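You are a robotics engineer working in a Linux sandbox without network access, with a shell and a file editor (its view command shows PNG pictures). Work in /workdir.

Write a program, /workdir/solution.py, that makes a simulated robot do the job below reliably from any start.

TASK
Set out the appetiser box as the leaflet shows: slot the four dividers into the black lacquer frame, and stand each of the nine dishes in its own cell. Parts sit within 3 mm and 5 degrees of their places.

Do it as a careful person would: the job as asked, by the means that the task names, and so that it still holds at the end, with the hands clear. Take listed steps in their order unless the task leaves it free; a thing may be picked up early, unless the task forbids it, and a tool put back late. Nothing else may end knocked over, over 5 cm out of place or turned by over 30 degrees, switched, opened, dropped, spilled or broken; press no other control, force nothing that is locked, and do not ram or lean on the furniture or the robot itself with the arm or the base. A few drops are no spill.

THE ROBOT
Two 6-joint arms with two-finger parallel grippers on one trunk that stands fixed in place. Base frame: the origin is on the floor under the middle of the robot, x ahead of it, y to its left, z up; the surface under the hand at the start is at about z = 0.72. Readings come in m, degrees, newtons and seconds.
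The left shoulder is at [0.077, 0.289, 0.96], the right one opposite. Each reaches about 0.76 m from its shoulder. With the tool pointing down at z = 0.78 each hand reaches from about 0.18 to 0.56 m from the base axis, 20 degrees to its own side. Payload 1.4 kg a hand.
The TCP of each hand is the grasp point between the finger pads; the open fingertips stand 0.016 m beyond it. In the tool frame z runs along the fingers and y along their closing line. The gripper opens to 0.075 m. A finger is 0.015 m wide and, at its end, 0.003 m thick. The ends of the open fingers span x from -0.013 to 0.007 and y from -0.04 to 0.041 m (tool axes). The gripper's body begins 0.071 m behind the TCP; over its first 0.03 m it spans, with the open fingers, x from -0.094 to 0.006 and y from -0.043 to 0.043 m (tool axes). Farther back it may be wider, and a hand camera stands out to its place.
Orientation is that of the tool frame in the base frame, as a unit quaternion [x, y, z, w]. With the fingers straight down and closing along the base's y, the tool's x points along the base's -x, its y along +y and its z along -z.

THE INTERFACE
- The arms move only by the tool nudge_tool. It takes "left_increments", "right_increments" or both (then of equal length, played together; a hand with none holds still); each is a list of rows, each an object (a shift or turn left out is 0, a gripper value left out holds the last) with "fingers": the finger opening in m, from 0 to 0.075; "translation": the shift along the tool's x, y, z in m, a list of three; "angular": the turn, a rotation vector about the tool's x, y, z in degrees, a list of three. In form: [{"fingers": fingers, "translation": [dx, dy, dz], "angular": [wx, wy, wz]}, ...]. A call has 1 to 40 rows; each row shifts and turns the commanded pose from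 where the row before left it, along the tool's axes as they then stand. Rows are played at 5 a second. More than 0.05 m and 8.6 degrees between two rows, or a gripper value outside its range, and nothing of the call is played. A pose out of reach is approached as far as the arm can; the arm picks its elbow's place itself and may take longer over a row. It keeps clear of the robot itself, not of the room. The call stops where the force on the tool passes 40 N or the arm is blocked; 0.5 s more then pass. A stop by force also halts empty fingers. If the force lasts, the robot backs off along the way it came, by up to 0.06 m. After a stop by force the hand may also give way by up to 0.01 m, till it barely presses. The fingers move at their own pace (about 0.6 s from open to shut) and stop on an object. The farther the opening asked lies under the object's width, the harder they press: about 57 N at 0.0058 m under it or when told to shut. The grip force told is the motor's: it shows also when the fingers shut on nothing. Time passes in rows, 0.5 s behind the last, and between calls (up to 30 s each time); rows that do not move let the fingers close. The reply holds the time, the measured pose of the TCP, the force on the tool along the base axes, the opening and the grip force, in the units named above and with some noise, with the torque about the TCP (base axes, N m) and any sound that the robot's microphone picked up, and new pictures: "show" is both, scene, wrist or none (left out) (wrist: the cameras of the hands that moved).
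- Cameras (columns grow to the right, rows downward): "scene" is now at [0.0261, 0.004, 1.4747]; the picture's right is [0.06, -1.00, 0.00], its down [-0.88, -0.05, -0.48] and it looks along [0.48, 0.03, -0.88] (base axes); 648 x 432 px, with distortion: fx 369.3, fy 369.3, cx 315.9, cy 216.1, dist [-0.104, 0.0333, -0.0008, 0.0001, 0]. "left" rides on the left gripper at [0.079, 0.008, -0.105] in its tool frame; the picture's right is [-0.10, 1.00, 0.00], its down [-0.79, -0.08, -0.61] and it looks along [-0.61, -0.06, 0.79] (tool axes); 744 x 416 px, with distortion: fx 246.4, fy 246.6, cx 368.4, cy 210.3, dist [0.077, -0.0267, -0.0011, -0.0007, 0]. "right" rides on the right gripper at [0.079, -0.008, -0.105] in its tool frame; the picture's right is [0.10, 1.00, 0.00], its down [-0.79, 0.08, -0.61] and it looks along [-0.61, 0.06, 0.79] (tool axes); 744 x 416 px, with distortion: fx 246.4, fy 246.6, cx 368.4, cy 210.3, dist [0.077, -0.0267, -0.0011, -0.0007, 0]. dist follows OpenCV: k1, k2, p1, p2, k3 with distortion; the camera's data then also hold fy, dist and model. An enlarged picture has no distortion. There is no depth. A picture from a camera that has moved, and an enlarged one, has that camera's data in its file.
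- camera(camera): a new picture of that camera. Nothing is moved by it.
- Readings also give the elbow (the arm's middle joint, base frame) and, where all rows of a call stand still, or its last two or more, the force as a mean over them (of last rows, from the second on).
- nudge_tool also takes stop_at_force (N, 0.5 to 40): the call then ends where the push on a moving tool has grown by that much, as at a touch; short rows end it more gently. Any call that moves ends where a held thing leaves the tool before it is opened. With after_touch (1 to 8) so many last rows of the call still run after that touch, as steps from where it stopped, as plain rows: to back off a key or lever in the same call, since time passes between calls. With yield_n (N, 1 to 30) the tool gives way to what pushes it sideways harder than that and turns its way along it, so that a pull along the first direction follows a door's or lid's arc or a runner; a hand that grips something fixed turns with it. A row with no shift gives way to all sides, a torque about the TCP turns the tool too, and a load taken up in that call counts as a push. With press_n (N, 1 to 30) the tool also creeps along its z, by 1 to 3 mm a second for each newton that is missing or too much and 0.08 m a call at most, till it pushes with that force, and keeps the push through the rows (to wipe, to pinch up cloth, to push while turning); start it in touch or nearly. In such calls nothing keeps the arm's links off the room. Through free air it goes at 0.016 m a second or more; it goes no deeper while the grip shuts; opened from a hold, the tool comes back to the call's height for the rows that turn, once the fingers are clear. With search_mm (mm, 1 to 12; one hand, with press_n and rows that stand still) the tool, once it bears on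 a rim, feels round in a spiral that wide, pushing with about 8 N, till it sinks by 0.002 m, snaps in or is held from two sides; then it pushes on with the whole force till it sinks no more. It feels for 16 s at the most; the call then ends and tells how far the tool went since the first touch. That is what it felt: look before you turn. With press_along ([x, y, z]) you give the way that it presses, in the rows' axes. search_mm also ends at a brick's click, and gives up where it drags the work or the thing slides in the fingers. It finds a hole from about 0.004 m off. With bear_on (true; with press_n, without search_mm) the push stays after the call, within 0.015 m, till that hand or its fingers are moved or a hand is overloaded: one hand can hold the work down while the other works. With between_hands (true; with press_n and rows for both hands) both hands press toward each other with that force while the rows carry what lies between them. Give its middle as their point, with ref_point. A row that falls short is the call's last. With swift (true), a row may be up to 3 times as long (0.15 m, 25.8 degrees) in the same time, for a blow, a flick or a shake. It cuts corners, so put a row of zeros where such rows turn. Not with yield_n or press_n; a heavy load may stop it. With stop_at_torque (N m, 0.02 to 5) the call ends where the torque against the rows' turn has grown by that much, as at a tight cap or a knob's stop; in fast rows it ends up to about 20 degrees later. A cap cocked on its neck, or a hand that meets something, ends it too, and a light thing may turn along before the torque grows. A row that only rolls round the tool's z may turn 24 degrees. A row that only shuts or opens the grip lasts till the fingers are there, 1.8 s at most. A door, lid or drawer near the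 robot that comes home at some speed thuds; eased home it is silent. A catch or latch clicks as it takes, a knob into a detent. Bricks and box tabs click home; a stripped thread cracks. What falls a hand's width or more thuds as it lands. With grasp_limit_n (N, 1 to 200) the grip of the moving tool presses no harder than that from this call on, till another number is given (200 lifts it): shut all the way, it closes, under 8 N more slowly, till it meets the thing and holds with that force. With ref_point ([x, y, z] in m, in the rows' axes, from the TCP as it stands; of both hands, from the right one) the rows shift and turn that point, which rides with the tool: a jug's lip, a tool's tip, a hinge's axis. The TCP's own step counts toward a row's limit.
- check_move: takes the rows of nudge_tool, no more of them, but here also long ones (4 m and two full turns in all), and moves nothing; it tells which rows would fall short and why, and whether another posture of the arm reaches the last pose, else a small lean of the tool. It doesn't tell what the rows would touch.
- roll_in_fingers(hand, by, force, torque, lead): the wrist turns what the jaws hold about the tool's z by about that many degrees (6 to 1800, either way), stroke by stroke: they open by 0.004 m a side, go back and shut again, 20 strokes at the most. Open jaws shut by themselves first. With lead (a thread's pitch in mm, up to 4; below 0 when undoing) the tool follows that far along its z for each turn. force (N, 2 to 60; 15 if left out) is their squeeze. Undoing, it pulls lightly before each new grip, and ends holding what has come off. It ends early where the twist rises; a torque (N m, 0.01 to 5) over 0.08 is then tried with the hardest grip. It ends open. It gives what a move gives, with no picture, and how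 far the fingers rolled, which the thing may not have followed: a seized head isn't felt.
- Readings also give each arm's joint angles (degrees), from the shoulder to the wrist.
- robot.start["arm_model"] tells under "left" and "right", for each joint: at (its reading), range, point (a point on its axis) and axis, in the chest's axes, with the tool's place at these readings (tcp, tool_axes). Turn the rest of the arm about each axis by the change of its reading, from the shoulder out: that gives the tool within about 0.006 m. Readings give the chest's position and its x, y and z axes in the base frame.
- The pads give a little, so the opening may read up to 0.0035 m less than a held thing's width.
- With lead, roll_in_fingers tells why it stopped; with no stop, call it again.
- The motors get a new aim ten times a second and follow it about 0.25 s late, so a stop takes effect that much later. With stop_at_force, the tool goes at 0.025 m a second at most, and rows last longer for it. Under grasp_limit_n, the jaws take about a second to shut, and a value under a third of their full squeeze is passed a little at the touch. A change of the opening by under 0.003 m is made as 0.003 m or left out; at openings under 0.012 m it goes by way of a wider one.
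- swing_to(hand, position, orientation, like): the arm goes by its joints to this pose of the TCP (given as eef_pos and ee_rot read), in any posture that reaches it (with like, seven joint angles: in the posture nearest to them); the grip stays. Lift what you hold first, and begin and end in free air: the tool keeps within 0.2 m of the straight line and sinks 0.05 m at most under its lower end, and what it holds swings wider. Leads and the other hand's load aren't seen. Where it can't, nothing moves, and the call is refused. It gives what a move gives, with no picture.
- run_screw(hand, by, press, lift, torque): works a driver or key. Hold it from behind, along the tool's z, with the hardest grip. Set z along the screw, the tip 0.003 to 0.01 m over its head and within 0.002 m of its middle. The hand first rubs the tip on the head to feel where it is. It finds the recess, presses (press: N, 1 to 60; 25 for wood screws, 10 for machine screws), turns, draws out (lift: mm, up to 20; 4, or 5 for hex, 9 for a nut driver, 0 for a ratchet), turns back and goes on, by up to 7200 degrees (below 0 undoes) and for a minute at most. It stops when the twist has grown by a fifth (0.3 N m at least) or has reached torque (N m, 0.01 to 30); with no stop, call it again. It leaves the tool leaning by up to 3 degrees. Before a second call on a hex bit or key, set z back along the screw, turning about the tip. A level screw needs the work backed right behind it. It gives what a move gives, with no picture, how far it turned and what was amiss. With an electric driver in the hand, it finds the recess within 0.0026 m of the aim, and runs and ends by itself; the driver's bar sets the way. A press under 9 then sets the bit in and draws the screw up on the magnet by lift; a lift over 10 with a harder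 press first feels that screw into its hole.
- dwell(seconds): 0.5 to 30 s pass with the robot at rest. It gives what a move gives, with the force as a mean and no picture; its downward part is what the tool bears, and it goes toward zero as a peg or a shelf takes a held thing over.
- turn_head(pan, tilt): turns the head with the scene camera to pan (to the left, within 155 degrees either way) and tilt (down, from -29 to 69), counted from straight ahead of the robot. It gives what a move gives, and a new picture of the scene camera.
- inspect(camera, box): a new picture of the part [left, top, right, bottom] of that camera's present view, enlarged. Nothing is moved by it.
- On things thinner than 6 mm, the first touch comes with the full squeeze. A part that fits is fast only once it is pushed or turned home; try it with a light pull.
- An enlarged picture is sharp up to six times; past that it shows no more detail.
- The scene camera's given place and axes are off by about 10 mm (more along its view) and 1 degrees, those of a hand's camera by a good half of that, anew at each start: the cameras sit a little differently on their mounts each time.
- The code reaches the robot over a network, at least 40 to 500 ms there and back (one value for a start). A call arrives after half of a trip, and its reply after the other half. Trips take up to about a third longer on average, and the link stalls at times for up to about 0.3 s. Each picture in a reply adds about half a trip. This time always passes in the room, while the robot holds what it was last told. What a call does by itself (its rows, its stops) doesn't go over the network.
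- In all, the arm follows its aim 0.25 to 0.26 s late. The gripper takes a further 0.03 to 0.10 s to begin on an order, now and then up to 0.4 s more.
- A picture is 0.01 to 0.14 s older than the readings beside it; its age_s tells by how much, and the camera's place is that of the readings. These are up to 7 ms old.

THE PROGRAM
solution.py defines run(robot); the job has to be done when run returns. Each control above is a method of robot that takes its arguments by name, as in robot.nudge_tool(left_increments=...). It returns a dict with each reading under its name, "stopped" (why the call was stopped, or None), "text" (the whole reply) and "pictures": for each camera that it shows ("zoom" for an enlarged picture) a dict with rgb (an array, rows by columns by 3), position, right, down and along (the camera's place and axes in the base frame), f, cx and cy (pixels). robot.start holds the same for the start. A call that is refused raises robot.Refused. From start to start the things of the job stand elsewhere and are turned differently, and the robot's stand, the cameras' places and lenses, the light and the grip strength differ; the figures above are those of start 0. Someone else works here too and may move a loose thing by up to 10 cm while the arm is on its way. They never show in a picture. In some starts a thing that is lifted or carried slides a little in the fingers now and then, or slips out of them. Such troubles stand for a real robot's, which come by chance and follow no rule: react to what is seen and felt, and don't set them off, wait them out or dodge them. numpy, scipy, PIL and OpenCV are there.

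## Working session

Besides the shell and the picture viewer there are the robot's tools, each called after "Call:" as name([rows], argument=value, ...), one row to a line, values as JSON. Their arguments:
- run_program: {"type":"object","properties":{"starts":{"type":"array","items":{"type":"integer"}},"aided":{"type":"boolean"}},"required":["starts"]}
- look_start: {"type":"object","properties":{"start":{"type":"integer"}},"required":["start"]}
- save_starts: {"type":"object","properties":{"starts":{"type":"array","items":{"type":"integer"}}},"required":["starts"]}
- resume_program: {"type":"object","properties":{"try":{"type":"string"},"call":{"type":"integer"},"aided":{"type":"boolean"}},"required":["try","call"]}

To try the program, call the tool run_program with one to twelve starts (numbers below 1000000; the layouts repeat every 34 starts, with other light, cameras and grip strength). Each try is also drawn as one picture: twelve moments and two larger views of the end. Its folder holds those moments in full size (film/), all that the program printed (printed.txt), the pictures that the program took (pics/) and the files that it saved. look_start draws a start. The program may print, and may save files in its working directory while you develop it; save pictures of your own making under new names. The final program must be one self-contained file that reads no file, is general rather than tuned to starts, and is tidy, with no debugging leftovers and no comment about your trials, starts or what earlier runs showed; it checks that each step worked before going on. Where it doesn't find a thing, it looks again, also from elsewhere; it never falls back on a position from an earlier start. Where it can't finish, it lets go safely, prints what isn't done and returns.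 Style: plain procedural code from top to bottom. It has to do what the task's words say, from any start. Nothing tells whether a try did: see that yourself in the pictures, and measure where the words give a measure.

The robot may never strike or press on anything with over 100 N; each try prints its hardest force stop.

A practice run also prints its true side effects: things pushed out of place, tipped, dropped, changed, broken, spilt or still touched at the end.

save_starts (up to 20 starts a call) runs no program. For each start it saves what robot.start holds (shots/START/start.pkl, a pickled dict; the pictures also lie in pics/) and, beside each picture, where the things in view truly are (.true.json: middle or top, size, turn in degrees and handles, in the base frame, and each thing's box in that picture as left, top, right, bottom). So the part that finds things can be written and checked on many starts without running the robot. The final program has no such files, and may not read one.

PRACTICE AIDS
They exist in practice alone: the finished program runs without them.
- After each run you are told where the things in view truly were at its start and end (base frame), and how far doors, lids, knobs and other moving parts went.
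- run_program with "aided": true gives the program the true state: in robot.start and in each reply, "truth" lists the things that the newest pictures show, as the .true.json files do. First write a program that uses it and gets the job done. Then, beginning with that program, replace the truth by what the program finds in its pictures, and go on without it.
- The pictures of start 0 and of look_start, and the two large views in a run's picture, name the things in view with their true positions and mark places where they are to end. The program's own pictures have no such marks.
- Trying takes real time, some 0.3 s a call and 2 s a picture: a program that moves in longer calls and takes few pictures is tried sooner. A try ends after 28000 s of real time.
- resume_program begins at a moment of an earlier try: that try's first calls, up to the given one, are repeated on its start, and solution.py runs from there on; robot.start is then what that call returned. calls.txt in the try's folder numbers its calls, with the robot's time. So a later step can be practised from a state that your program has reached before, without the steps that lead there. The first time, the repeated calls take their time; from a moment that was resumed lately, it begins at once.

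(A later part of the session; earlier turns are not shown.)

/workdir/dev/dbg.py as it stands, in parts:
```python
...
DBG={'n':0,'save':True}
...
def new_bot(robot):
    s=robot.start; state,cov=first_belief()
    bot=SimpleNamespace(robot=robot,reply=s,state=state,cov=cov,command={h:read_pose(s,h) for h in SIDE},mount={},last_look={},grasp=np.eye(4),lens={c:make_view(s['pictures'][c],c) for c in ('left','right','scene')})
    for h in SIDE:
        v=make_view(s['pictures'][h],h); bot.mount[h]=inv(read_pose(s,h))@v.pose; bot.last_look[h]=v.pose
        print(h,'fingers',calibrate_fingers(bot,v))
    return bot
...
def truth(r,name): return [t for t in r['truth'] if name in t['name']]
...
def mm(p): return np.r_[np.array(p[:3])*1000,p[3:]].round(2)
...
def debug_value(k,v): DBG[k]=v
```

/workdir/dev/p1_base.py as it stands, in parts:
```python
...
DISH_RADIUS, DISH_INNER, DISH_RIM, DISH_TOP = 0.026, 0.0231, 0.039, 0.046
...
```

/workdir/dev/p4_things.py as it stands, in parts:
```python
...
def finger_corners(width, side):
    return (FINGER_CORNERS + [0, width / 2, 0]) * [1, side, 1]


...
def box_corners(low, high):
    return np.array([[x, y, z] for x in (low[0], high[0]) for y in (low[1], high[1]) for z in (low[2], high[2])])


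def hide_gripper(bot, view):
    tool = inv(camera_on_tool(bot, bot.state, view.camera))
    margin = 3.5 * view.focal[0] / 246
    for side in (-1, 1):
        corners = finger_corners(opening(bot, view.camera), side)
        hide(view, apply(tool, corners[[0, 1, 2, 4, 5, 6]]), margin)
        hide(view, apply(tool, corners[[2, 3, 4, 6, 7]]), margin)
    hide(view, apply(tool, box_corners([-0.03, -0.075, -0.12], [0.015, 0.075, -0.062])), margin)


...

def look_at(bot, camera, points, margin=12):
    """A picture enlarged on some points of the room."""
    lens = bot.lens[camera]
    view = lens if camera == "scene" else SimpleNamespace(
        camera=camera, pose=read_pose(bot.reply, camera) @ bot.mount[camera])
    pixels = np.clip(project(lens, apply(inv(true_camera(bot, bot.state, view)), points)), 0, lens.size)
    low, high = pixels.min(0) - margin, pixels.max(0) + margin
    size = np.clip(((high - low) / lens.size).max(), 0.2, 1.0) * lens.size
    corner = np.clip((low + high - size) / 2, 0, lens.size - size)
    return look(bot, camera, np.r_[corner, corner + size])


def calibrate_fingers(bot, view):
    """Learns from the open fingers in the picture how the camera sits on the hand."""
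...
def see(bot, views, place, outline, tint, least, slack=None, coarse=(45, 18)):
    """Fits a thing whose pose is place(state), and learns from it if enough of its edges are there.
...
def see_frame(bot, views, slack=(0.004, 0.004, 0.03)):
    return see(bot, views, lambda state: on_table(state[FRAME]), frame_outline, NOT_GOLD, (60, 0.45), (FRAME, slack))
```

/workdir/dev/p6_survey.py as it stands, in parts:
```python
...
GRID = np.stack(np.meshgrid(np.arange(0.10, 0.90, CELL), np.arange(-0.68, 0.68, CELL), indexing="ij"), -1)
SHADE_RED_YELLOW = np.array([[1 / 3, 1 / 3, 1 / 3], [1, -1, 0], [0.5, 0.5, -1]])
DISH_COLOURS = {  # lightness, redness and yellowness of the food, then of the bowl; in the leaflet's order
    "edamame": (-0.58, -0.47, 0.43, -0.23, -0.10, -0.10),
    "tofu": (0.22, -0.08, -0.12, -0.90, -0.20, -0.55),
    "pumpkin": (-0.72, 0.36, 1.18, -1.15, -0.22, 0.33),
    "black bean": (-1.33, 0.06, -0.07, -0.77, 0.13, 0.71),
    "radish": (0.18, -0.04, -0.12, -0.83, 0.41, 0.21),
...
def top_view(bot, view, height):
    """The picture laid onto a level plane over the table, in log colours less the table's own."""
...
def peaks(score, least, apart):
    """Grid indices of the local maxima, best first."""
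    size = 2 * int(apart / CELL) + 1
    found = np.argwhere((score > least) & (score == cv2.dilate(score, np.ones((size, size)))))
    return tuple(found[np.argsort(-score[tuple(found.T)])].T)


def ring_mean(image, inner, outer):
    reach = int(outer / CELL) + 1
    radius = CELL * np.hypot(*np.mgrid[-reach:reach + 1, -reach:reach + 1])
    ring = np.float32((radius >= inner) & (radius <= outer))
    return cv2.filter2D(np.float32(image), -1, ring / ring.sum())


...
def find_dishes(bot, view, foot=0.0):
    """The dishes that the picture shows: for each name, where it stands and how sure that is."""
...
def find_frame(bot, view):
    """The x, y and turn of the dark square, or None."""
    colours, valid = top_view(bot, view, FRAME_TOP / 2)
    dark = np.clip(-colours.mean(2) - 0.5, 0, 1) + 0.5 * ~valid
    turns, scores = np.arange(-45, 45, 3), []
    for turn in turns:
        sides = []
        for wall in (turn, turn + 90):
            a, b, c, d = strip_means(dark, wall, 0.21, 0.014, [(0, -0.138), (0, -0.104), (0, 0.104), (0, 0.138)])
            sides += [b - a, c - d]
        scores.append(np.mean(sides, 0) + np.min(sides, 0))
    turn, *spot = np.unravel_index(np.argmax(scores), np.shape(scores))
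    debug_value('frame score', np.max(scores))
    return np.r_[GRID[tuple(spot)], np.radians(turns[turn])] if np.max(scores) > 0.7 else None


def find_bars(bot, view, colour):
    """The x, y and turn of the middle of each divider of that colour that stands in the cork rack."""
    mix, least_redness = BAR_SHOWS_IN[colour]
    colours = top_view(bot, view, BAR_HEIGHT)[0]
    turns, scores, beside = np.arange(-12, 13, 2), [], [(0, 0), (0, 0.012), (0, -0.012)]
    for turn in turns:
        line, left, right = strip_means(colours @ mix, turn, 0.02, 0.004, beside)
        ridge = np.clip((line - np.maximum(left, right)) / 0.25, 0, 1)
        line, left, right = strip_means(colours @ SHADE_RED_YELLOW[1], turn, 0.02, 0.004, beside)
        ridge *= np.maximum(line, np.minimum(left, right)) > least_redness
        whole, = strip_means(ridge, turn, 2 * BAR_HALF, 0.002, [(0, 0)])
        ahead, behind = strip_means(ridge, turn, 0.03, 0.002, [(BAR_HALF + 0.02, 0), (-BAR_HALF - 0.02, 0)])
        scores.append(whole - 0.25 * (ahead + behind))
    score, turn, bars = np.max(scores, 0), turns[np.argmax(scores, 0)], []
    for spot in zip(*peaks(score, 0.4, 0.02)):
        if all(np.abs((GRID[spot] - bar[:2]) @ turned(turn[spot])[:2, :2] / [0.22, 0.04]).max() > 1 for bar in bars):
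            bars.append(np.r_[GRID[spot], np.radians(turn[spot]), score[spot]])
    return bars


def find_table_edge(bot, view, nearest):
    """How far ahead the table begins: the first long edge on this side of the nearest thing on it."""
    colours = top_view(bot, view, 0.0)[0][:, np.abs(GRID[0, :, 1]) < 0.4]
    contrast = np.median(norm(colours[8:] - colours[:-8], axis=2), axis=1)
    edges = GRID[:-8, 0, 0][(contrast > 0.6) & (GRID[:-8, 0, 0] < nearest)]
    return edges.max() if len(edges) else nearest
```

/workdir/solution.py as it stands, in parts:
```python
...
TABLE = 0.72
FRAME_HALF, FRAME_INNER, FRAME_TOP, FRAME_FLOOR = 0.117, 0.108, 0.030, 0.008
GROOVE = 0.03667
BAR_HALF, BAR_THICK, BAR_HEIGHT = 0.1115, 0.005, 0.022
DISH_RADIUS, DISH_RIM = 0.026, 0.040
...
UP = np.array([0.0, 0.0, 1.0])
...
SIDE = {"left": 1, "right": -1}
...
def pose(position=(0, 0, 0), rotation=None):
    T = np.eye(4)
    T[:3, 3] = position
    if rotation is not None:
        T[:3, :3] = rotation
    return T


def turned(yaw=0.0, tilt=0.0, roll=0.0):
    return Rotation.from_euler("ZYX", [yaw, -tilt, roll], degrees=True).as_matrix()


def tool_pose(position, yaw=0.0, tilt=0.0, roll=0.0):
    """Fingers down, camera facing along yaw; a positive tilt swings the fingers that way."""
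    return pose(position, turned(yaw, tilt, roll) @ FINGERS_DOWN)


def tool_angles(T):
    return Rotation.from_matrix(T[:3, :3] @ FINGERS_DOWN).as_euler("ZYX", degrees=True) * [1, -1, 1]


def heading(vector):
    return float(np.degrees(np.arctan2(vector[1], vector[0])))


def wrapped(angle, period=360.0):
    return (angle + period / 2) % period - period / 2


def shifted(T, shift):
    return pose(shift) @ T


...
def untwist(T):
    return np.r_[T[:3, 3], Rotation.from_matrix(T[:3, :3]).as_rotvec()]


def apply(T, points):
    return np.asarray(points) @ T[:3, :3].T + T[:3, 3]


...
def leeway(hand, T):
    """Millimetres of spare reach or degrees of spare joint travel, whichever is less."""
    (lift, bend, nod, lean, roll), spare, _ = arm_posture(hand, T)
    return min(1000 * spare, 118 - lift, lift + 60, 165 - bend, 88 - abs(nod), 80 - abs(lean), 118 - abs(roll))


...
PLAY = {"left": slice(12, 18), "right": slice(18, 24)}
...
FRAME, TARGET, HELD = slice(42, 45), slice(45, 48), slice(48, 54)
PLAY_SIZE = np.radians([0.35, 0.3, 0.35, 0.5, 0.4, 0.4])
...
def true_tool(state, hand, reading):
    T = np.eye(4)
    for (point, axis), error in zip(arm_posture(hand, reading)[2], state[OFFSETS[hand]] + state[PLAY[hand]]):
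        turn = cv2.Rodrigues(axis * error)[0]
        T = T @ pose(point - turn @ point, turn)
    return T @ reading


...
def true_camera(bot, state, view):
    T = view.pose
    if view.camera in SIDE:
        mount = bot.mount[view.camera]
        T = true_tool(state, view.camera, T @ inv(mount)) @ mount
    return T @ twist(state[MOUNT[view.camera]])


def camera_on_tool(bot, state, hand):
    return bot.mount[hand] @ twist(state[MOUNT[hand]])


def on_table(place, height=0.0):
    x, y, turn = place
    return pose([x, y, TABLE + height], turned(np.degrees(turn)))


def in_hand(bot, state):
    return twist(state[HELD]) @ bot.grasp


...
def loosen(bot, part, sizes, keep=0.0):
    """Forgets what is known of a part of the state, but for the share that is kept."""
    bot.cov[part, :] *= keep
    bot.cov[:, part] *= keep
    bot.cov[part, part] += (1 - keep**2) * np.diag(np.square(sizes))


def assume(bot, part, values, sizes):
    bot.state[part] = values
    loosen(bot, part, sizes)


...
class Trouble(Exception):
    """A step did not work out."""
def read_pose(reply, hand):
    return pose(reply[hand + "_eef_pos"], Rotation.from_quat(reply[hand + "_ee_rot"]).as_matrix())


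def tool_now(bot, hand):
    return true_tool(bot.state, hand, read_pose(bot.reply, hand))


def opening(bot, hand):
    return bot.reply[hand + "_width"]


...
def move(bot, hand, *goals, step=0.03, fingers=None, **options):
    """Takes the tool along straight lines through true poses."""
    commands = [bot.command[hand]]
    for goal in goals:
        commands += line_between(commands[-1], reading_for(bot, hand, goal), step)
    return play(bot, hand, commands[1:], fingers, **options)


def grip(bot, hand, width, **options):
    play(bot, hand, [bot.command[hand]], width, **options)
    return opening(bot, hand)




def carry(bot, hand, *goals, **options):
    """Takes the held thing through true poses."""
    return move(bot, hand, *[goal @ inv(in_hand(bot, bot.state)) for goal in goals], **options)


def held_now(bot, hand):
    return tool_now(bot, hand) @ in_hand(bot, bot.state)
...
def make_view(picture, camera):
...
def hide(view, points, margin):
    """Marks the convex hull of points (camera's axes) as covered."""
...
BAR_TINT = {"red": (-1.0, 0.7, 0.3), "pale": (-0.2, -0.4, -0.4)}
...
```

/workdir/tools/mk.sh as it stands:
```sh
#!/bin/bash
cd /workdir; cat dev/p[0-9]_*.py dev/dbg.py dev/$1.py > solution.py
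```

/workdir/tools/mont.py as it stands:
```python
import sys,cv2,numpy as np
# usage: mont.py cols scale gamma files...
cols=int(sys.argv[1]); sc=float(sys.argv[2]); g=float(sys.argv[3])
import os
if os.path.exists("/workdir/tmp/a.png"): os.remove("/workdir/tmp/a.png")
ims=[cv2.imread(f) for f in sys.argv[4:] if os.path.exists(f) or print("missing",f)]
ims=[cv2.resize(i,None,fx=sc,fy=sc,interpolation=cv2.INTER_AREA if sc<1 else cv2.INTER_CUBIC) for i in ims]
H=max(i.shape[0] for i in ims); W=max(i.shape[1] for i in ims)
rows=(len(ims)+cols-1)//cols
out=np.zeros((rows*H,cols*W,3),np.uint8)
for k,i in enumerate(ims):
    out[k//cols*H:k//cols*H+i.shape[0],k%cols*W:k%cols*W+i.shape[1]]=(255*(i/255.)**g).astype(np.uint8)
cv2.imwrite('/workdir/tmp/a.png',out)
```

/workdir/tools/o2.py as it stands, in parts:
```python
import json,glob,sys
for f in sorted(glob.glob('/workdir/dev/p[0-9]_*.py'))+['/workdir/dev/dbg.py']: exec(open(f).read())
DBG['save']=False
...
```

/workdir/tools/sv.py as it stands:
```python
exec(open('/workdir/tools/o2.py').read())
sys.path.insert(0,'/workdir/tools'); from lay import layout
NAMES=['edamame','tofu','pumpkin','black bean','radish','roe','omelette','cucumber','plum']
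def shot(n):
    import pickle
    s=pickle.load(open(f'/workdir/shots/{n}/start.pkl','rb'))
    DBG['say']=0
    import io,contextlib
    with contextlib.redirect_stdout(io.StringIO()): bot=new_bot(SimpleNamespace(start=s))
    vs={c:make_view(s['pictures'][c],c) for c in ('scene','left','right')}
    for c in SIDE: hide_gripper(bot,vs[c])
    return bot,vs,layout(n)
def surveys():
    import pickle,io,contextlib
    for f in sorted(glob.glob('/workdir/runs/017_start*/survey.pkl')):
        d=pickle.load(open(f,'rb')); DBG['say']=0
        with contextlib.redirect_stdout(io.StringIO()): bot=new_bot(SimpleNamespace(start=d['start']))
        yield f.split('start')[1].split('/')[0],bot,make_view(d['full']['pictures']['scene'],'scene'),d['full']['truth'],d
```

```bash
cd /workdir && python3 - <<'E'
s=open('dev/p6_survey.py').read()
s=s.replace("peaks(score, 0.4, 0.02)","peaks(score, 0.7, 0.02)").replace("np.radians(turn[spot]), score[spot]])","np.radians(turn[spot])])")
s=s.replace("    debug_value('frame score', np.max(scores))\n","")
s+='''

def find_bare_table(bot, view):
    """Spots where a dish would stand on bare table."""
    colours, valid = top_view(bot, view, 0.0)
    bare = valid & (np.abs(cv2.blur(colours, (3, 3)) @ SHADE_RED_YELLOW.T) < [0.7, 0.15, 0.2]).all(2)
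    bare = (ring_mean(bare, 0, 0.045) > 0.99) & (GRID[..., 0] > bot.table_edge + 0.06)
    return GRID[::10, ::10][bare[::10, ::10]]
'''
open('dev/p6_survey.py','w').write(s)

s=open('dev/p4_things.py').read()
a=s.index('def hide_gripper'); b=s.index('def look_at')
s=s[:a]+'''def hide_grippers(bot, view):
    room = inv(true_camera(bot, bot.state, view))
    for hand in SIDE:
        tool = inv(camera_on_tool(bot, bot.state, hand)) if hand == view.camera else room @ tool_now(bot, hand)
        margin = (3.5 if hand == view.camera else 2.0) * view.focal[0] / 246
        for side in (-1, 1):
            corners = finger_corners(opening(bot, hand), side)
            hide(view, apply(tool, corners[[0, 1, 2, 4, 5, 6]]), margin)
            hide(view, apply(tool, corners[[2, 3, 4, 6, 7]]), margin)
        if hand == view.camera:
            hide(view, apply(tool, box_corners([-0.03, -0.075, -0.12], [0.015, 0.075, -0.062])), margin)
        else:
            hide(view, apply(tool, box_corners([-0.094, -0.045, -0.2], [0.015, 0.045, -0.066])), margin)
            hide(view, apply(tool, box_corners([0.0, -0.02, -0.135], [0.1, 0.02, -0.095])), margin)


def look(bot, camera, box=None):
    """A new picture, enlarged if a box is given, with the grippers masked."""
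    if box is None:
        view = make_view(bot.robot.camera(camera=camera)["pictures"][camera], camera)
        bot.lens[camera] = view
    else:
        view = make_view(bot.robot.inspect(camera=camera, box=[int(v) for v in box])["pictures"]["zoom"], camera)
    hide_grippers(bot, view)
    if camera in SIDE:
        travel = norm(untwist(inv(bot.last_look[camera]) @ view.pose) * [1, 1, 1, 0.2, 0.2, 0.2])
        loosen(bot, PLAY[camera], PLAY_SIZE, keep=0.2 + 0.8 * np.exp(-travel / 0.03))
        bot.last_look[camera] = view.pose
    return view


'''+s[b:]
open('dev/p4_things.py','w').write(s)
E
sed -i 's/hide_gripper(bot,vs\[c\])/hide_grippers(bot,vs[c])/' tools/sv.py
cat > dev/p7_plan.py <<'E'


# ---------------------------------------------------------------- keeping clear

ARM_BASE = {hand: np.array([0.06, 0.3 * side]) for hand, side in SIDE.items()}
CAMERA_BODY = np.array([[x, y, z] for x, z in ((0.098, -0.118), (0.088, -0.101), (0.072, -0.098), (0.04, -0.1))
                        for y in (-0.015, 0.015)])
GRIPPER_BODY = np.array([[x, y, -0.071] for x in np.linspace(-0.094, 0.014, 5) for y in (-0.043, 0, 0.043)])


def prism(place, half=(0, 0), radius=0.0, top=0.0):
    """A thing on the table: a rectangle, grown by a radius, up to a height."""
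    return SimpleNamespace(pose=on_table(np.r_[place, 0][:3]), half=np.array(half), radius=radius, top=top)


def dish_prism(spot):
    return prism(spot, radius=DISH_RADIUS, top=FRAME_FLOOR + DISH_TOP)


def frame_prism(place):
    return prism(place, (FRAME_HALF, FRAME_HALF), top=FRAME_TOP)


def rack_prisms(bot):
    return ([prism(place, (0.125, 0.026), top=0.008) for place in bot.rack]
            + [prism(place, (BAR_HALF, BAR_THICK / 2), top=0.028) for places in bot.bars.values() for place in places])


def gaps(points, thing):
    """How far points of the room are from a thing; below 0 inside it."""
    local = (points - thing.pose[:3, 3]) @ thing.pose[:3, :3]
    beyond = np.abs(local[:, :2]) - thing.half
    beside = norm(np.maximum(beyond, 0), axis=1) + np.minimum(beyond.max(1), 0) - thing.radius
    above = local[:, 2] - thing.top
    return np.where((beside > 0) & (above > 0), np.hypot(beside, above), np.maximum(beside, above))


def clearance(T, width, things):
    """The least gap between the open hand and the table or the things on it."""
    fingers = [finger_corners(width, side) for side in (-1, 1)]
    points = apply(T, np.vstack([CAMERA_BODY, GRIPPER_BODY, *fingers, *[(f[:2] + f[[5, 2]]) / 2 for f in fingers]]))
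    return min([points[:, 2].min() - TABLE] + [gaps(points, thing).min() for thing in things])


def flat(spots):
    return np.c_[spots, np.full(len(spots), TABLE)]
E
cat > dev/p8_dishes.py <<'E'


# ---------------------------------------------------------------- the dishes

PITCH = 2 * GROOVE
CELLS = {name: PITCH * np.array([1 - i // 3, 1 - i % 3]) for i, name in enumerate(DISH_COLOURS)}
DISH_GRIP_HEIGHT, DISH_SQUEEZE, DISH_CARRY = 0.040, 28, 0.07
DISH_SLIDE = (0.003, 0.0005, 0.003, 0.01, 0.06, 0.001)


def rim_outline(eye):
    angle = np.linspace(0, 2 * np.pi, 60, endpoint=False)
    out = np.c_[np.cos(angle), np.sin(angle), 0 * angle]
    return np.vstack([np.hstack([radius * out + DISH_RIM * UP, way * np.cross(UP, out)])
                      for radius, way in ((DISH_RADIUS, 1), (DISH_INNER, -1))])


def cell_spot(bot, name):
    return apply(on_table(bot.state[FRAME]), np.r_[CELLS[name], 0])[:2]


def foot_height(bot, spot):
    return FRAME_FLOOR * (gaps(flat([spot]), frame_prism(bot.state[FRAME]))[0] < 0)


def see_dish(bot, camera, place, slack=None):
    close = look_at(bot, camera, apply(place(bot.state), box_corners([-0.032, -0.032, 0.03], [0.032, 0.032, 0.045])))
    return see(bot, [close], place, rim_outline, None, (30, 0.4), slack, coarse=(60, 30, 14))


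def see_standing_dish(bot, camera, foot):
    return see_dish(bot, camera, lambda state: on_table(state[TARGET], foot))


def see_held_dish(bot, hand):
    reading = read_pose(bot.reply, hand)
    return see_dish(bot, hand, lambda state: true_tool(state, hand, reading) @ in_hand(bot, state), (HELD, DISH_SLIDE))


def examine(bot, hand, name):
    """Brings the hand's camera over a dish and measures where it and its neighbours stand now."""
    spot = bot.dishes[name]
    foot, out = foot_height(bot, spot), spot - ARM_BASE[hand]
    distance = np.clip(norm(out) - 0.02, 0.2, 0.585)
    tilt = np.clip((distance - 0.42) * 190, 0, 30)
    travel(bot, hand, tool_pose(np.r_[ARM_BASE[hand] + distance * out / norm(out), TABLE + 0.13], heading(out), tilt), 0.075)
    view = look(bot, hand)
    seen = find_dishes(bot, view, foot)
    if name not in seen or norm(seen[name][0] - spot) > 0.04:
        raise Trouble(f"the {name} dish is not where it was")
    bot.dishes.update({other: at for other, (at, sure) in seen.items() if sure > 3 and norm(at - spot) < 0.2})
    assume(bot, TARGET, np.r_[seen[name][0], 0], [0.003, 0.003, 0.001])
    if not see_standing_dish(bot, hand, foot):
        raise Trouble(f"the rim of the {name} dish can't be made out")
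    bot.dishes[name] = bot.state[TARGET][:2].copy()


def dish_grip(spot, foot, yaw, tilt):
    """At a steep tilt the fingers take the dish nearer their ends, which gains reach."""
    short = np.clip((tilt - 40) * 0.0005, 0, 0.011)
    return on_table(np.r_[spot, np.radians(yaw)], foot) @ tool_pose([-short, 0, DISH_GRIP_HEIGHT], tilt=tilt)


def best_dish_grip(hand, spot, foot, tilt, width, things):
    """The worth and yaw of the roomiest grip at this tilt, or None."""
    options = []
    for swing in range(-90, 91, 10):
        yaw = heading(spot - ARM_BASE[hand]) + swing
        T = dish_grip(spot, foot, yaw, tilt)
        room = min(leeway(hand, T), leeway(hand, shifted(T, DISH_CARRY * UP)))
        gap = clearance(T, width, things) if room > (2 if tilt > 55 else 8) else 0
        if gap > 0.004:
            options.append((min(room, 20) / 20 + min(gap, 0.012) / 0.004 - (swing / 70) ** 2, yaw))
    return max(options, default=None)


def plan_carry(bot, hand, name, spots, tilts):
    """The first of the spots that the dish can be taken to, with the tilt and both yaws for it."""
    start = bot.dishes[name]
    others = [dish_prism(at) for other, at in bot.dishes.items() if other != name] + rack_prisms(bot)

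    def grip_at(spot, tilt):
        foot = foot_height(bot, spot)
        frame = prism(bot.state[FRAME], (FRAME_HALF, FRAME_HALF), top=FRAME_TOP - 0.012 * (foot > 0))
        return best_dish_grip(hand, spot, foot, tilt, 0.062 if foot else 0.07, others + [frame])

    picks = {tilt: grip_at(start, tilt) for tilt in tilts}
    for spot in spots:
        pairs = [(tilt, pick, grip_at(spot, tilt)) for tilt, pick in picks.items() if pick]
        options = [(pick[0] + put[0] - tilt / 15, tilt, pick[1], put[1]) for tilt, pick, put in pairs if put]
        if options:
            _, tilt, take_yaw, put_yaw = max(options)
            return SimpleNamespace(spot=spot, tilt=tilt, take_yaw=take_yaw, put_yaw=put_yaw)
    return None


def take_dish(bot, hand, name, yaw, tilt):
    foot = foot_height(bot, bot.dishes[name])
    width = 0.063 if foot else 0.07
    over = max(0.028, 0.0015 * tilt - 0.01)

    def goal(height):
        return dish_grip(bot.state[TARGET][:2], foot + height, yaw, tilt)

    move(bot, hand, goal(max(over, 0.06)), goal(over), fingers=width)
    if not see_standing_dish(bot, hand, foot):
        raise Trouble(f"the {name} dish has gone from under the hand")
    move(bot, hand, goal(0.02), goal(0.0), step=0.008)
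    if tilt <= 30 and not see_standing_dish(bot, hand, foot):
        raise Trouble(f"the {name} dish is not between the fingers")
    close_on_dish(bot, hand, foot)


def close_on_dish(bot, hand, foot):
    yaw, tilt, _ = tool_angles(tool_now(bot, hand))
    seen = inv(on_table(np.r_[bot.state[TARGET][:2], np.radians(yaw)], foot)) @ tool_now(bot, hand)
    print('   close', mm(np.r_[seen[:3, 3], tool_angles(seen)]))
    seen[1, 3] = 0.0
    bot.grasp = inv(seen)
    assume(bot, HELD, 0.0, [0.001, 0.0005, 0.001, 0.01, 0.01, 0.001])
    if abs(grip(bot, hand, 0.0, grasp_limit_n=DISH_SQUEEZE) - 2 * DISH_RADIUS) > 0.005:
        raise Trouble("the fingers did not close on a dish")


def check_dish_held(bot, hand):
    if abs(opening(bot, hand) - 2 * DISH_RADIUS) > 0.006:
        raise Trouble("the dish has slipped from the fingers")


def put_dish(bot, hand, name, yaw, spot=None):
    """Stands the held dish on a spot of the table or, with none given, in its cell."""
    foot = FRAME_FLOOR if spot is None else 0.0

    def goal(height, trim=0.0):
        aim = cell_spot(bot, name) if spot is None else spot
        return on_table(np.r_[aim + trim, np.radians(yaw)], foot + height)

    def miss():
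        check_dish_held(bot, hand)
        see_frame(bot, [look(bot, hand)])
        bot.cov[HELD, HELD] += np.diag(np.square(DISH_SLIDE)) / 50
        see_held_dish(bot, hand)
        e = (goal(0.0) - held_now(bot, hand))[:3, 3]
        print('   miss', mm(e), 'held', mm(np.r_[bot.state[HELD][:3], np.degrees(bot.state[HELD][3:])]))
        return e[:2]

    start = held_now(bot, hand)
    carry(bot, hand, shifted(start, 0.01 * UP), step=0.005)
    carry(bot, hand, shifted(start, (TABLE + DISH_CARRY - start[2, 3]) * UP), goal(DISH_CARRY - foot))
    check_dish_held(bot, hand)
    carry(bot, hand, goal(0.03), step=0.015)
    trim = np.zeros(2)
    if spot is None:
        miss()
        for _ in range(3):
            carry(bot, hand, goal(0.004, trim), step=0.008)
            error = miss()
            if norm(error) < 0.001:
                break
            trim += 0.7 * error
    carry(bot, hand, goal(0.004, trim), goal(-0.003, trim), step=0.003)
    stand = held_now(bot, hand)
    grip(bot, hand, 0.063 if foot else 0.07)
    bot.dishes[name] = stand[:2, 3]
    assume(bot, TARGET, np.r_[stand[:2, 3], 0], [0.002, 0.002, 0.001])
    move(bot, hand, shifted(tool_now(bot, hand), 0.04 * UP), step=0.01)
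    if spot is None:
        see_frame(bot, [look(bot, hand)])
        ok = see_standing_dish(bot, hand, foot)
        print('   stands', ok, mm(np.r_[bot.state[TARGET][:2] - cell_spot(bot, name), 0]))
E
cat > dev/p9_main.py <<'E'


# ---------------------------------------------------------------- the job

def travel(bot, hand, goal, fingers=None):
    """Takes the empty hand up, then over the things on the table."""
    here = tool_now(bot, hand)
    raised = [shifted(T, max(0.0, TABLE + 0.11 - T[2, 3]) * UP) for T in (here, goal)]
    move(bot, hand, raised[0])
    move(bot, hand, raised[1], goal, step=0.045, fingers=fingers)


def park(bot, hand):
    rest = tool_pose([0.22, 0.45 * SIDE[hand], 1.0], 20 * SIDE[hand])
    if norm(tool_now(bot, hand)[:3, 3] - rest[:3, 3]) > 0.04:
        travel(bot, hand, rest, 0.075)


def survey(bot):
    for hand in SIDE:
        park(bot, hand)
    view = look(bot, "scene")
    place = find_frame(bot, view)
    shift = place - bot.state[FRAME]
    if norm(shift[:2]) > 0.025 or abs(wrapped(np.degrees(shift[2]), 90)) > 6:
        assume(bot, FRAME, place, [0.012, 0.012, 0.05])
    see_frame(bot, [view])
    bot.dishes = {name: spot for name, (spot, _) in find_dishes(bot, view).items()}
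    bot.bars = {colour: find_bars(bot, view, colour) for colour in BAR_TINT}
    if not bot.rack:
        bot.rack = [place for places in bot.bars.values() for place in places]
        bot.table_edge = find_table_edge(bot, view, min(spot[0] for spot in bot.dishes.values()) - DISH_RADIUS)
    bot.bare = find_bare_table(bot, view)


def calibrate_arm(bot, hand):
    """Looks at the frame in several postures, which tells how far off the arm's readings are."""
    out = bot.state[FRAME][:2] - ARM_BASE[hand]
    for aside, swing, tilt, roll in ((0, 0, 20, 0), (18, -45, 8, 8), (-18, 45, 8, -8)):
        spot = ARM_BASE[hand] + min(norm(out) - 0.08, 0.42) * turned(heading(out) + aside)[:2, 0]
        travel(bot, hand, tool_pose(np.r_[spot, TABLE + 0.14], heading(out) + swing, tilt, roll), 0.075)
        view = look(bot, hand)
        calibrate_fingers(bot, view)
        see_frame(bot, [view])
    park(bot, hand)
E
python3 - <<'E'
s=open('/workdir/dev/dbg.py').read()
s=s.replace("grasp=np.eye(4),","grasp=np.eye(4),dishes={},bars={},rack=[],")
s+='''
def true_of(bot,name):
    r=bot.robot.camera(camera='scene'); t=truth(r,name)
    return t
'''
open('/workdir/dev/dbg.py','w').write(s)
E
cat > dev/e8.py <<'E'
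def run(robot):
    DBG['save']=True; DBG['say']=1
    bot=new_bot(robot)
    robot.turn_head(pan=0,tilt=58)
    survey(bot)
    for h in SIDE: calibrate_arm(bot,h)
    for name in CELLS:
        survey(bot)
        cell=cell_spot(bot,name)
        h=min(SIDE,key=lambda h:max(norm(cell-ARM_BASE[h]),norm(bot.dishes[name]-ARM_BASE[h])))
        T=truth(bot.robot.camera(camera='scene'),name)[0]['centre'][:2]
        print('==',name,h,'survey err',mm(np.r_[bot.dishes[name]-T,0]),len(bot.dishes),len(bot.bare))
        try:
            examine(bot,h,name); print('   examine err',mm(np.r_[bot.dishes[name]-T,0]))
            plan=plan_carry(bot,h,name,[cell],range(0,31,5)); print('  ',plan)
            if plan is None: continue
            take_dish(bot,h,name,plan.take_yaw,plan.tilt)
            put_dish(bot,h,name,plan.put_yaw)
        except Trouble as e:
            print('TROUBLE',e); grip(bot,h,0.07)
        park(bot,h); r=bot.robot.camera(camera='scene'); F=truth(r,'frame')[0]; D=truth(r,name)[0]
        print('   TRUE',mm(np.r_[apply(inv(on_table([*F['centre'][:2],np.radians(wrapped(F['yaw'],90))])),D['centre'])[:2]-CELLS[name],0]),D['centre'][2],D['tilt'])
E
tools/mk.sh e8; python3 -c "import ast;ast.parse(open('/workdir/solution.py').read())"
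```

```text
(no output)
```

Call:
run_program(starts=[37,36], aided=true)

```text
start 37: the program ran to its end; ended at 310 s after 300 calls; force stops 0; side effects: none; picture: runs/018_start37/film.png
truly, at the start (base frame, m): lacquer frame middle [0.356, 0.024, 0.735], turned -15.0 degrees; red divider middle [0.39, 0.348, 0.735], turned 0.0 degrees; pale divider middle [0.39, 0.296, 0.735], turned 0.0 degrees; red divider middle [0.39, 0.244, 0.735], turned 0.0 degrees; pale divider middle [0.39, 0.192, 0.735], turned 0.0 degrees; edamame dish middle [0.575, -0.078, 0.742], turned -57.0 degrees; tofu dish middle [0.676, -0.253, 0.742], turned 12.0 degrees; pumpkin dish middle [0.529, -0.478, 0.742], turned 59.0 degrees; black bean dish middle [0.39, -0.291, 0.742], turned 86.0 degrees; radish dish middle [0.28, -0.164, 0.742], turned -99.0 degrees; roe dish middle [0.471, -0.197, 0.742], turned -113.0 degrees; omelette dish middle [0.4, -0.428, 0.742], turned 102.0 degrees; cucumber dish middle [0.572, -0.301, 0.742], turned 122.0 degrees; plum dish middle [0.285, -0.364, 0.742], turned -103.0 degrees; lantern leaflet middle [0.33, -0.811, 0.873], turned 0.0 degrees
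truly, at the end (base frame, m): lacquer frame middle [0.356, 0.024, 0.735], turned -15.0 degrees; red divider middle [0.39, 0.348, 0.735], turned 0.0 degrees; pale divider middle [0.39, 0.296, 0.735], turned 0.0 degrees; red divider middle [0.39, 0.244, 0.735], turned 0.0 degrees; pale divider middle [0.39, 0.192, 0.735], turned 0.0 degrees; edamame dish middle [0.441, 0.071, 0.75], turned -36.0 degrees; tofu dish middle [0.676, -0.253, 0.742], turned 12.0 degrees; pumpkin dish middle [0.414, -0.066, 0.75], turned 113.0 degrees; black bean dish middle [0.374, 0.103, 0.75], turned 137.0 degrees; radish dish middle [0.355, 0.022, 0.75], turned -83.0 degrees; roe dish middle [0.339, -0.041, 0.75], turned -83.0 degrees; omelette dish middle [0.307, 0.119, 0.75], turned -179.0 degrees; cucumber dish middle [0.284, 0.048, 0.75], turned -180.0 degrees; plum dish middle [0.268, -0.029, 0.75], turned -34.0 degrees; sushi boat leaflet middle [0.38, 0.791, 0.873], turned 180.0 degrees; lantern leaflet middle [0.33, -0.811, 0.873], turned 0.0 degrees
395]), tilt=15, take_yaw=-1.0784002193637776, put_yaw=55.78748043627357)
   [96] rim_outline found=97 share=0.81 surprise=2.4
   [97] rim_outline found=74 share=0.64 surprise=0.5
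   close [ 0.62 -2.79 41.16 -0.   14.77  0.23]
   [98] frame_outline found=105 share=0.53 surprise=4.2
   [99] rim_outline found=51 share=0.61 surprise=3.6
   miss [ -3.59   4.32 -33.62] held [-3.01  0.38  1.3   0.21  1.33 -0.  ]
   [100] frame_outline found=99 share=0.58 surprise=2.4
   [101] rim_outline found=51 share=0.62 surprise=1.7
   miss [-1.38  7.08 -2.3 ] held [-3.8   0.46  1.4   0.26  1.12 -0.  ]
   [102] frame_outline found=88 share=0.54 surprise=1.2
   [103] rim_outline found=51 share=0.61 surprise=1.3
   miss [-3.11 -1.59 -1.95] held [-3.94  0.45  1.96  0.25  1.01 -0.  ]
   [104] frame_outline found=95 share=0.59 surprise=0.6
   [105] rim_outline found=48 share=0.58 surprise=1.6
   miss [-0.17 -1.17 -1.57] held [-4.04  0.26  2.2   0.25  0.8  -0.  ]
   [106] frame_outline found=96 share=0.50 surprise=1.3
   [107] rim_outline found=52 share=0.43 surprise=1.6
   stands True [1.14 1.57 0.  ]
   TRUE [-2.42  4.55  0.  ] 0.75 0
   [108] frame_outline found=312 share=0.78 surprise=6.9
== plum right survey err [ 5. -6.  0.] 9 790
   [109] rim_outline found=110 share=0.92 surprise=2.3
   examine err [-1.95 -5.78  0.  ]
   namespace(spot=array([ 0.2718, -0.0316]), tilt=0, take_yaw=-17.371516703787666, put_yaw=51.72481414761397)
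   [110] rim_outline found=103 share=0.86 surprise=2.1
   [111] rim_outline found=94 share=0.80 surprise=1.7
   close [-0.17 -2.71 40.08  0.    0.12  0.42]
   [112] frame_outline found=142 share=0.57 surprise=2.3
   [113] rim_outline found=74 share=0.90 surprise=0.9
   miss [ -2.93   0.26 -31.12] held [ 0.12  0.36 -0.59 -0.03  0.01 -0.  ]
   [114] frame_outline found=131 share=0.71 surprise=3.0
   [115] rim_outline found=81 share=0.99 surprise=1.1
   miss [-2.34  1.56 -7.18] held [ 0.01  0.32 -1.01 -0.11 -0.13 -0.  ]
   [116] frame_outline found=129 share=0.70 surprise=1.8
   [117] rim_outline found=78 share=0.95 surprise=1.1
   miss [-1.86  1.77 -6.53] held [ 0.12  0.2  -0.73 -0.14 -0.05 -0.  ]
   [118] frame_outline found=128 share=0.70 surprise=1.8
   [119] rim_outline found=80 share=0.98 surprise=0.7
   miss [-1.89  2.02 -6.36] held [ 0.04  0.27 -0.79 -0.17 -0.07 -0.  ]
   [120] frame_outline found=147 share=0.66 surprise=3.4
   [121] rim_outline found=119 share=0.99 surprise=4.6
   stands True [ 1.45 -0.42  0.  ]
   TRUE [ 2.06 -0.63  0.  ] 0.75 0

start 36: the program ran to its end; ended at 404 s after 303 calls; force stops 0; side effects: none; picture: runs/018_start36/film.png
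truly, at the start (base frame, m): lacquer frame middle [0.45, -0.031, 0.735], turned -86.0 degrees; red divider middle [0.39, 0.298, 0.735], turned 0.0 degrees; pale divider middle [0.39, 0.246, 0.735], turned 0.0 degrees; red divider middle [0.39, 0.194, 0.735], turned 0.0 degrees; pale divider middle [0.39, 0.142, 0.735], turned 0.0 degrees; edamame dish middle [0.608, -0.342, 0.742], turned 167.0 degrees; tofu dish middle [0.505, -0.355, 0.742], turned 154.0 degrees; pumpkin dish middle [0.486, -0.21, 0.742], turned 71.0 degrees; black bean dish middle [0.386, -0.283, 0.742], turned 103.0 degrees; radish dish middle [0.342, -0.37, 0.742], turned 106.0 degrees; roe dish middle [0.247, -0.154, 0.742], turned 110.0 degrees; omelette dish middle [0.231, -0.393, 0.742], turned 145.0 degrees; cucumber dish middle [0.257, -0.299, 0.742], turned -105.0 degrees; plum dish middle [0.336, -0.498, 0.742], turned -51.0 degrees
truly, at the end (base frame, m): lacquer frame middle [0.45, -0.031, 0.735], turned -86.0 degrees; red divider middle [0.39, 0.298, 0.735], turned 0.0 degrees; pale divider middle [0.39, 0.246, 0.735], turned 0.0 degrees; red divider middle [0.39, 0.194, 0.735], turned 0.0 degrees; pale divider middle [0.39, 0.142, 0.735], turned 0.0 degrees; edamame dish middle [0.519, 0.044, 0.75], turned -152.0 degrees; tofu dish middle [0.523, -0.029, 0.75], turned -168.0 degrees; pumpkin dish middle [0.532, -0.098, 0.75], turned 104.0 degrees; black bean dish middle [0.448, 0.041, 0.75], turned 142.0 degrees; radish dish middle [0.453, -0.03, 0.75], turned 155.0 degrees; roe dish middle [0.457, -0.103, 0.75], turned 99.0 degrees; omelette dish middle [0.231, -0.393, 0.742], turned 145.0 degrees; cucumber dish middle [0.376, -0.035, 0.75], turned -66.0 degrees; plum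 dish middle [0.382, -0.109, 0.75], turned 16.0 degrees; sushi boat leaflet middle [0.38, 0.741, 0.873], turned 180.0 degrees
.5
== cucumber right survey err [11.  3.  0.] 9 871
   [97] rim_outline found=100 share=0.83 surprise=0.8
   examine err [3.68 3.42 0.  ]
   namespace(spot=array([ 0.3816, -0.0275]), tilt=0, take_yaw=1.2608551123396858, put_yaw=40.27142552063488)
   [98] rim_outline found=100 share=0.83 surprise=1.3
   [99] rim_outline found=111 share=0.93 surprise=1.1
   close [ 0.33  0.75 42.14  0.   -0.3   0.24]
   [100] frame_outline found=174 share=0.74 surprise=5.2
   [101] rim_outline found=81 share=0.95 surprise=0.8
   miss [ -9.48  -0.32 -33.11] held [ 0.36  0.21 -0.22  0.29 -0.03  0.  ]
   [102] frame_outline found=161 share=0.82 surprise=1.0
   [103] rim_outline found=83 share=0.98 surprise=0.5
   miss [-2.31  1.41 -5.71] held [ 0.27  0.19 -0.37  0.25  0.    0.  ]
   [104] frame_outline found=155 share=0.79 surprise=0.5
   [105] rim_outline found=85 share=1.00 surprise=0.8
   miss [-0.49 -1.33 -5.21] held [ 0.43  0.28 -0.28  0.21 -0.02  0.  ]
   [106] frame_outline found=158 share=0.81 surprise=0.6
   [107] rim_outline found=82 share=0.96 surprise=0.7
   miss [ 0.61 -0.52 -4.31] held [ 0.26  0.29 -0.42  0.17 -0.13  0.  ]
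   [108] frame_outline found=175 share=0.73 surprise=0.5
   [109] rim_outline found=117 share=0.97 surprise=1.9
   stands True [-0.64  0.27  0.  ]
   TRUE [-0.76  1.17  0.  ] 0.75 0
   [110] frame_outline found=314 share=0.79 surprise=7.6
== plum right survey err [16.  4.  0.] 9 892
   [111] rim_outline found=114 share=0.95 surprise=1.3
   examine err [3.11 0.27 0.  ]
   namespace(spot=array([ 0.3877, -0.1005]), tilt=0, take_yaw=-35.315370504197396, put_yaw=31.329816006763426)
   [112] rim_outline found=118 share=0.98 surprise=1.1
   [113] rim_outline found=113 share=0.94 surprise=0.8
   close [ 0.47  0.01 41.95  0.   -0.09  0.3 ]
   [114] frame_outline found=144 share=0.68 surprise=5.1
   [115] rim_outline found=77 share=0.92 surprise=0.7
   miss [-10.6   -3.35 -29.57] held [-0.26  0.28 -0.36  0.17 -0.08  0.  ]
   [116] frame_outline found=147 share=0.76 surprise=1.8
   [117] rim_outline found=80 share=0.94 surprise=1.3
   miss [-2.13  0.74 -7.55] held [ 0.05  0.22 -0.07  0.29  0.12  0.  ]
   [118] frame_outline found=149 share=0.78 surprise=1.4
   [119] rim_outline found=81 share=0.98 surprise=1.6
   miss [-0.76  0.19 -7.36] held [-0.44  0.32 -0.59  0.26  0.1   0.  ]
   [120] frame_outline found=147 share=0.78 surprise=2.8
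   [121] rim_outline found=110 share=0.92 surprise=3.8
   stands True [-0.83 -0.76  0.  ]
   TRUE [0.06 0.27 0.  ] 0.75 0
```

```bash
cd /workdir && for s in 36 37; do echo $s; head -12 runs/018_start$s/printed.txt; grep -E "==|examine|stands|TRUE|TROUB|None" runs/018_start$s/printed.txt | tr -s ' ' | paste -sd' ' | sed 's/==/\n==/g'; done; cd runs/018_start37; python3 ../../tools/mont.py 3 0.7 1 d098_* d099_* d104_* d105_* d106_* d107_* d096_* d097_* d108_*
```

```text
36
left fingers True
right fingers True
   [1] frame_outline found=317 share=0.79 surprise=0.8
   [2] frame_outline found=293 share=0.83 surprise=1.0
   [3] frame_outline found=150 share=0.58 surprise=1.0
   [4] frame_outline found=237 share=0.79 surprise=2.0
   [5] frame_outline found=224 share=0.70 surprise=3.5
   [6] frame_outline found=224 share=0.73 surprise=7.3
   [7] frame_outline found=203 share=0.71 surprise=4.9
   [8] frame_outline found=319 share=0.80 surprise=7.1
== edamame right survey err [8. 8. 0.] 9 717
   [9] rim_outline found=106 share=0.88 surprise=2.1

== edamame right survey err [8. 8. 0.] 9 717  examine err [-4.87 8.92 0. ]  stands True [-1.05 -9.36 0. ]  TRUE [ 0.72 -3.34 0. ] 0.75 0 
== tofu right survey err [15. 13. 0.] 9 725  examine err [-0.87 3.89 0. ]  stands True [-1.33 -5.09 0. ]  TRUE [-0.38 -3.1 0. ] 0.75 0 
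== pumpkin right survey err [10. 12. 0.] 9 764  examine err [0.11 6.14 0. ]  stands True [2.82 0.95 0. ]  TRUE [3.79 0.78 0. ] 0.75 0 
== black bean right survey err [ 8. 11. 0.] 9 799  examine err [-0.34 5.62 0. ]  stands True [ 2.59 -0.94 0. ]  TRUE [ 3.03 -1.38 0. ] 0.75 0 
== radish right survey err [14. 8. 0.] 9 836  examine err [1.86 3.67 0. ]  stands True [2.65 0.95 0. ]  TRUE [3.06 0.79 0. ] 0.75 0 
== roe right survey err [3. 6. 0.] 9 879  examine err [-3.69 2.2 0. ]  stands True [-1.61 0.41 0. ]  TRUE [1.96 1.03 0. ] 0.75 0 
== omelette right survey err [13. 1. 0.] 9 881  examine err [ 6.24 -4.78 0. ] TROUBLE the omelette dish is not between the fingers  TRUE [-170.38 -419.18 0. ] 0.742 0 
== cucumber right survey err [11. 3. 0.] 9 871  examine err [3.68 3.42 0. ]  stands True [-0.64 0.27 0. ]  TRUE [-0.76 1.17 0. ] 0.75 0 
== plum right survey err [16. 4. 0.] 9 892  examine err [3.11 0.27 0. ]  stands True [-0.83 -0.76 0. ]  TRUE [0.06 0.27 0. ] 0.75 0
37
left fingers True
right fingers False
   [1] frame_outline found=320 share=0.80 surprise=0.6
   [2] frame_outline found=269 share=0.83 surprise=1.2
   [3] frame_outline found=189 share=0.65 surprise=8.7
   [4] frame_outline found=148 share=0.66 surprise=4.0
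   [5] frame_outline found=235 share=0.76 surprise=0.9
   [6] frame_outline found=197 share=0.63 surprise=3.9
   [7] frame_outline found=199 share=0.73 surprise=3.9
   [8] frame_outline found=312 share=0.78 surprise=2.9
== edamame right survey err [ 5. -2.  0.] 9 604
   [9] rim_outline found=102 share=0.85 surprise=0.4

== edamame right survey err [ 5. -2. 0.] 9 604  examine err [3.4 1.94 0. ]  stands True [-3.71 -4.88 0. ]  TRUE [-3.4 -5.94 0. ] 0.75 0 
== tofu right survey err [10. -3. 0.] 9 647  examine err [ 5.73 -3.57 0. ]  None 
== pumpkin right survey err [ 5. -4. 0.] 9 644  examine err [ 5.19 -3.19 0. ]  stands True [3.28 1.16 0. ]  TRUE [5.98 1.42 0. ] 0.75 0 
== black bean right survey err [ 8. -3. 0.] 9 666  examine err [ 6. -0.83 0. ]  stands True [-0.69 7.47 0. ]  TRUE [-3.06 7.63 0. ] 0.75 0 
== radish right survey err [ 8. -4. 0.] 9 693  examine err [ 5.34 -4.08 0. ]  stands True [-0.41 -2.01 0. ]  TRUE [-0.45 -2.19 0. ] 0.75 0 
== roe right survey err [ 7. -3. 0.] 9 693  examine err [ 4.92 -4.89 0. ]  stands True [2.24 6.08 0. ]  TRUE [0.4 6.15 0. ] 0.75 0 
== omelette right survey err [ 6. -6. 0.] 9 737  examine err [ 2.48 -4.8 0. ]  stands True [4.59 2.33 0. ]  TRUE [1.42 5.74 0. ] 0.75 0 
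== cucumber right survey err [ 8. -5. 0.] 9 745  examine err [ 0.83 -8.65 0. ]  stands True [1.14 1.57 0. ]  TRUE [-2.42 4.55 0. ] 0.75 0 
== plum right survey err [ 5. -6. 0.] 9 790  examine err [-1.95 -5.78 0. ]  stands True [ 1.45 -0.42 0. ]  TRUE [ 2.06 -0.63 0. ] 0.75 0
```

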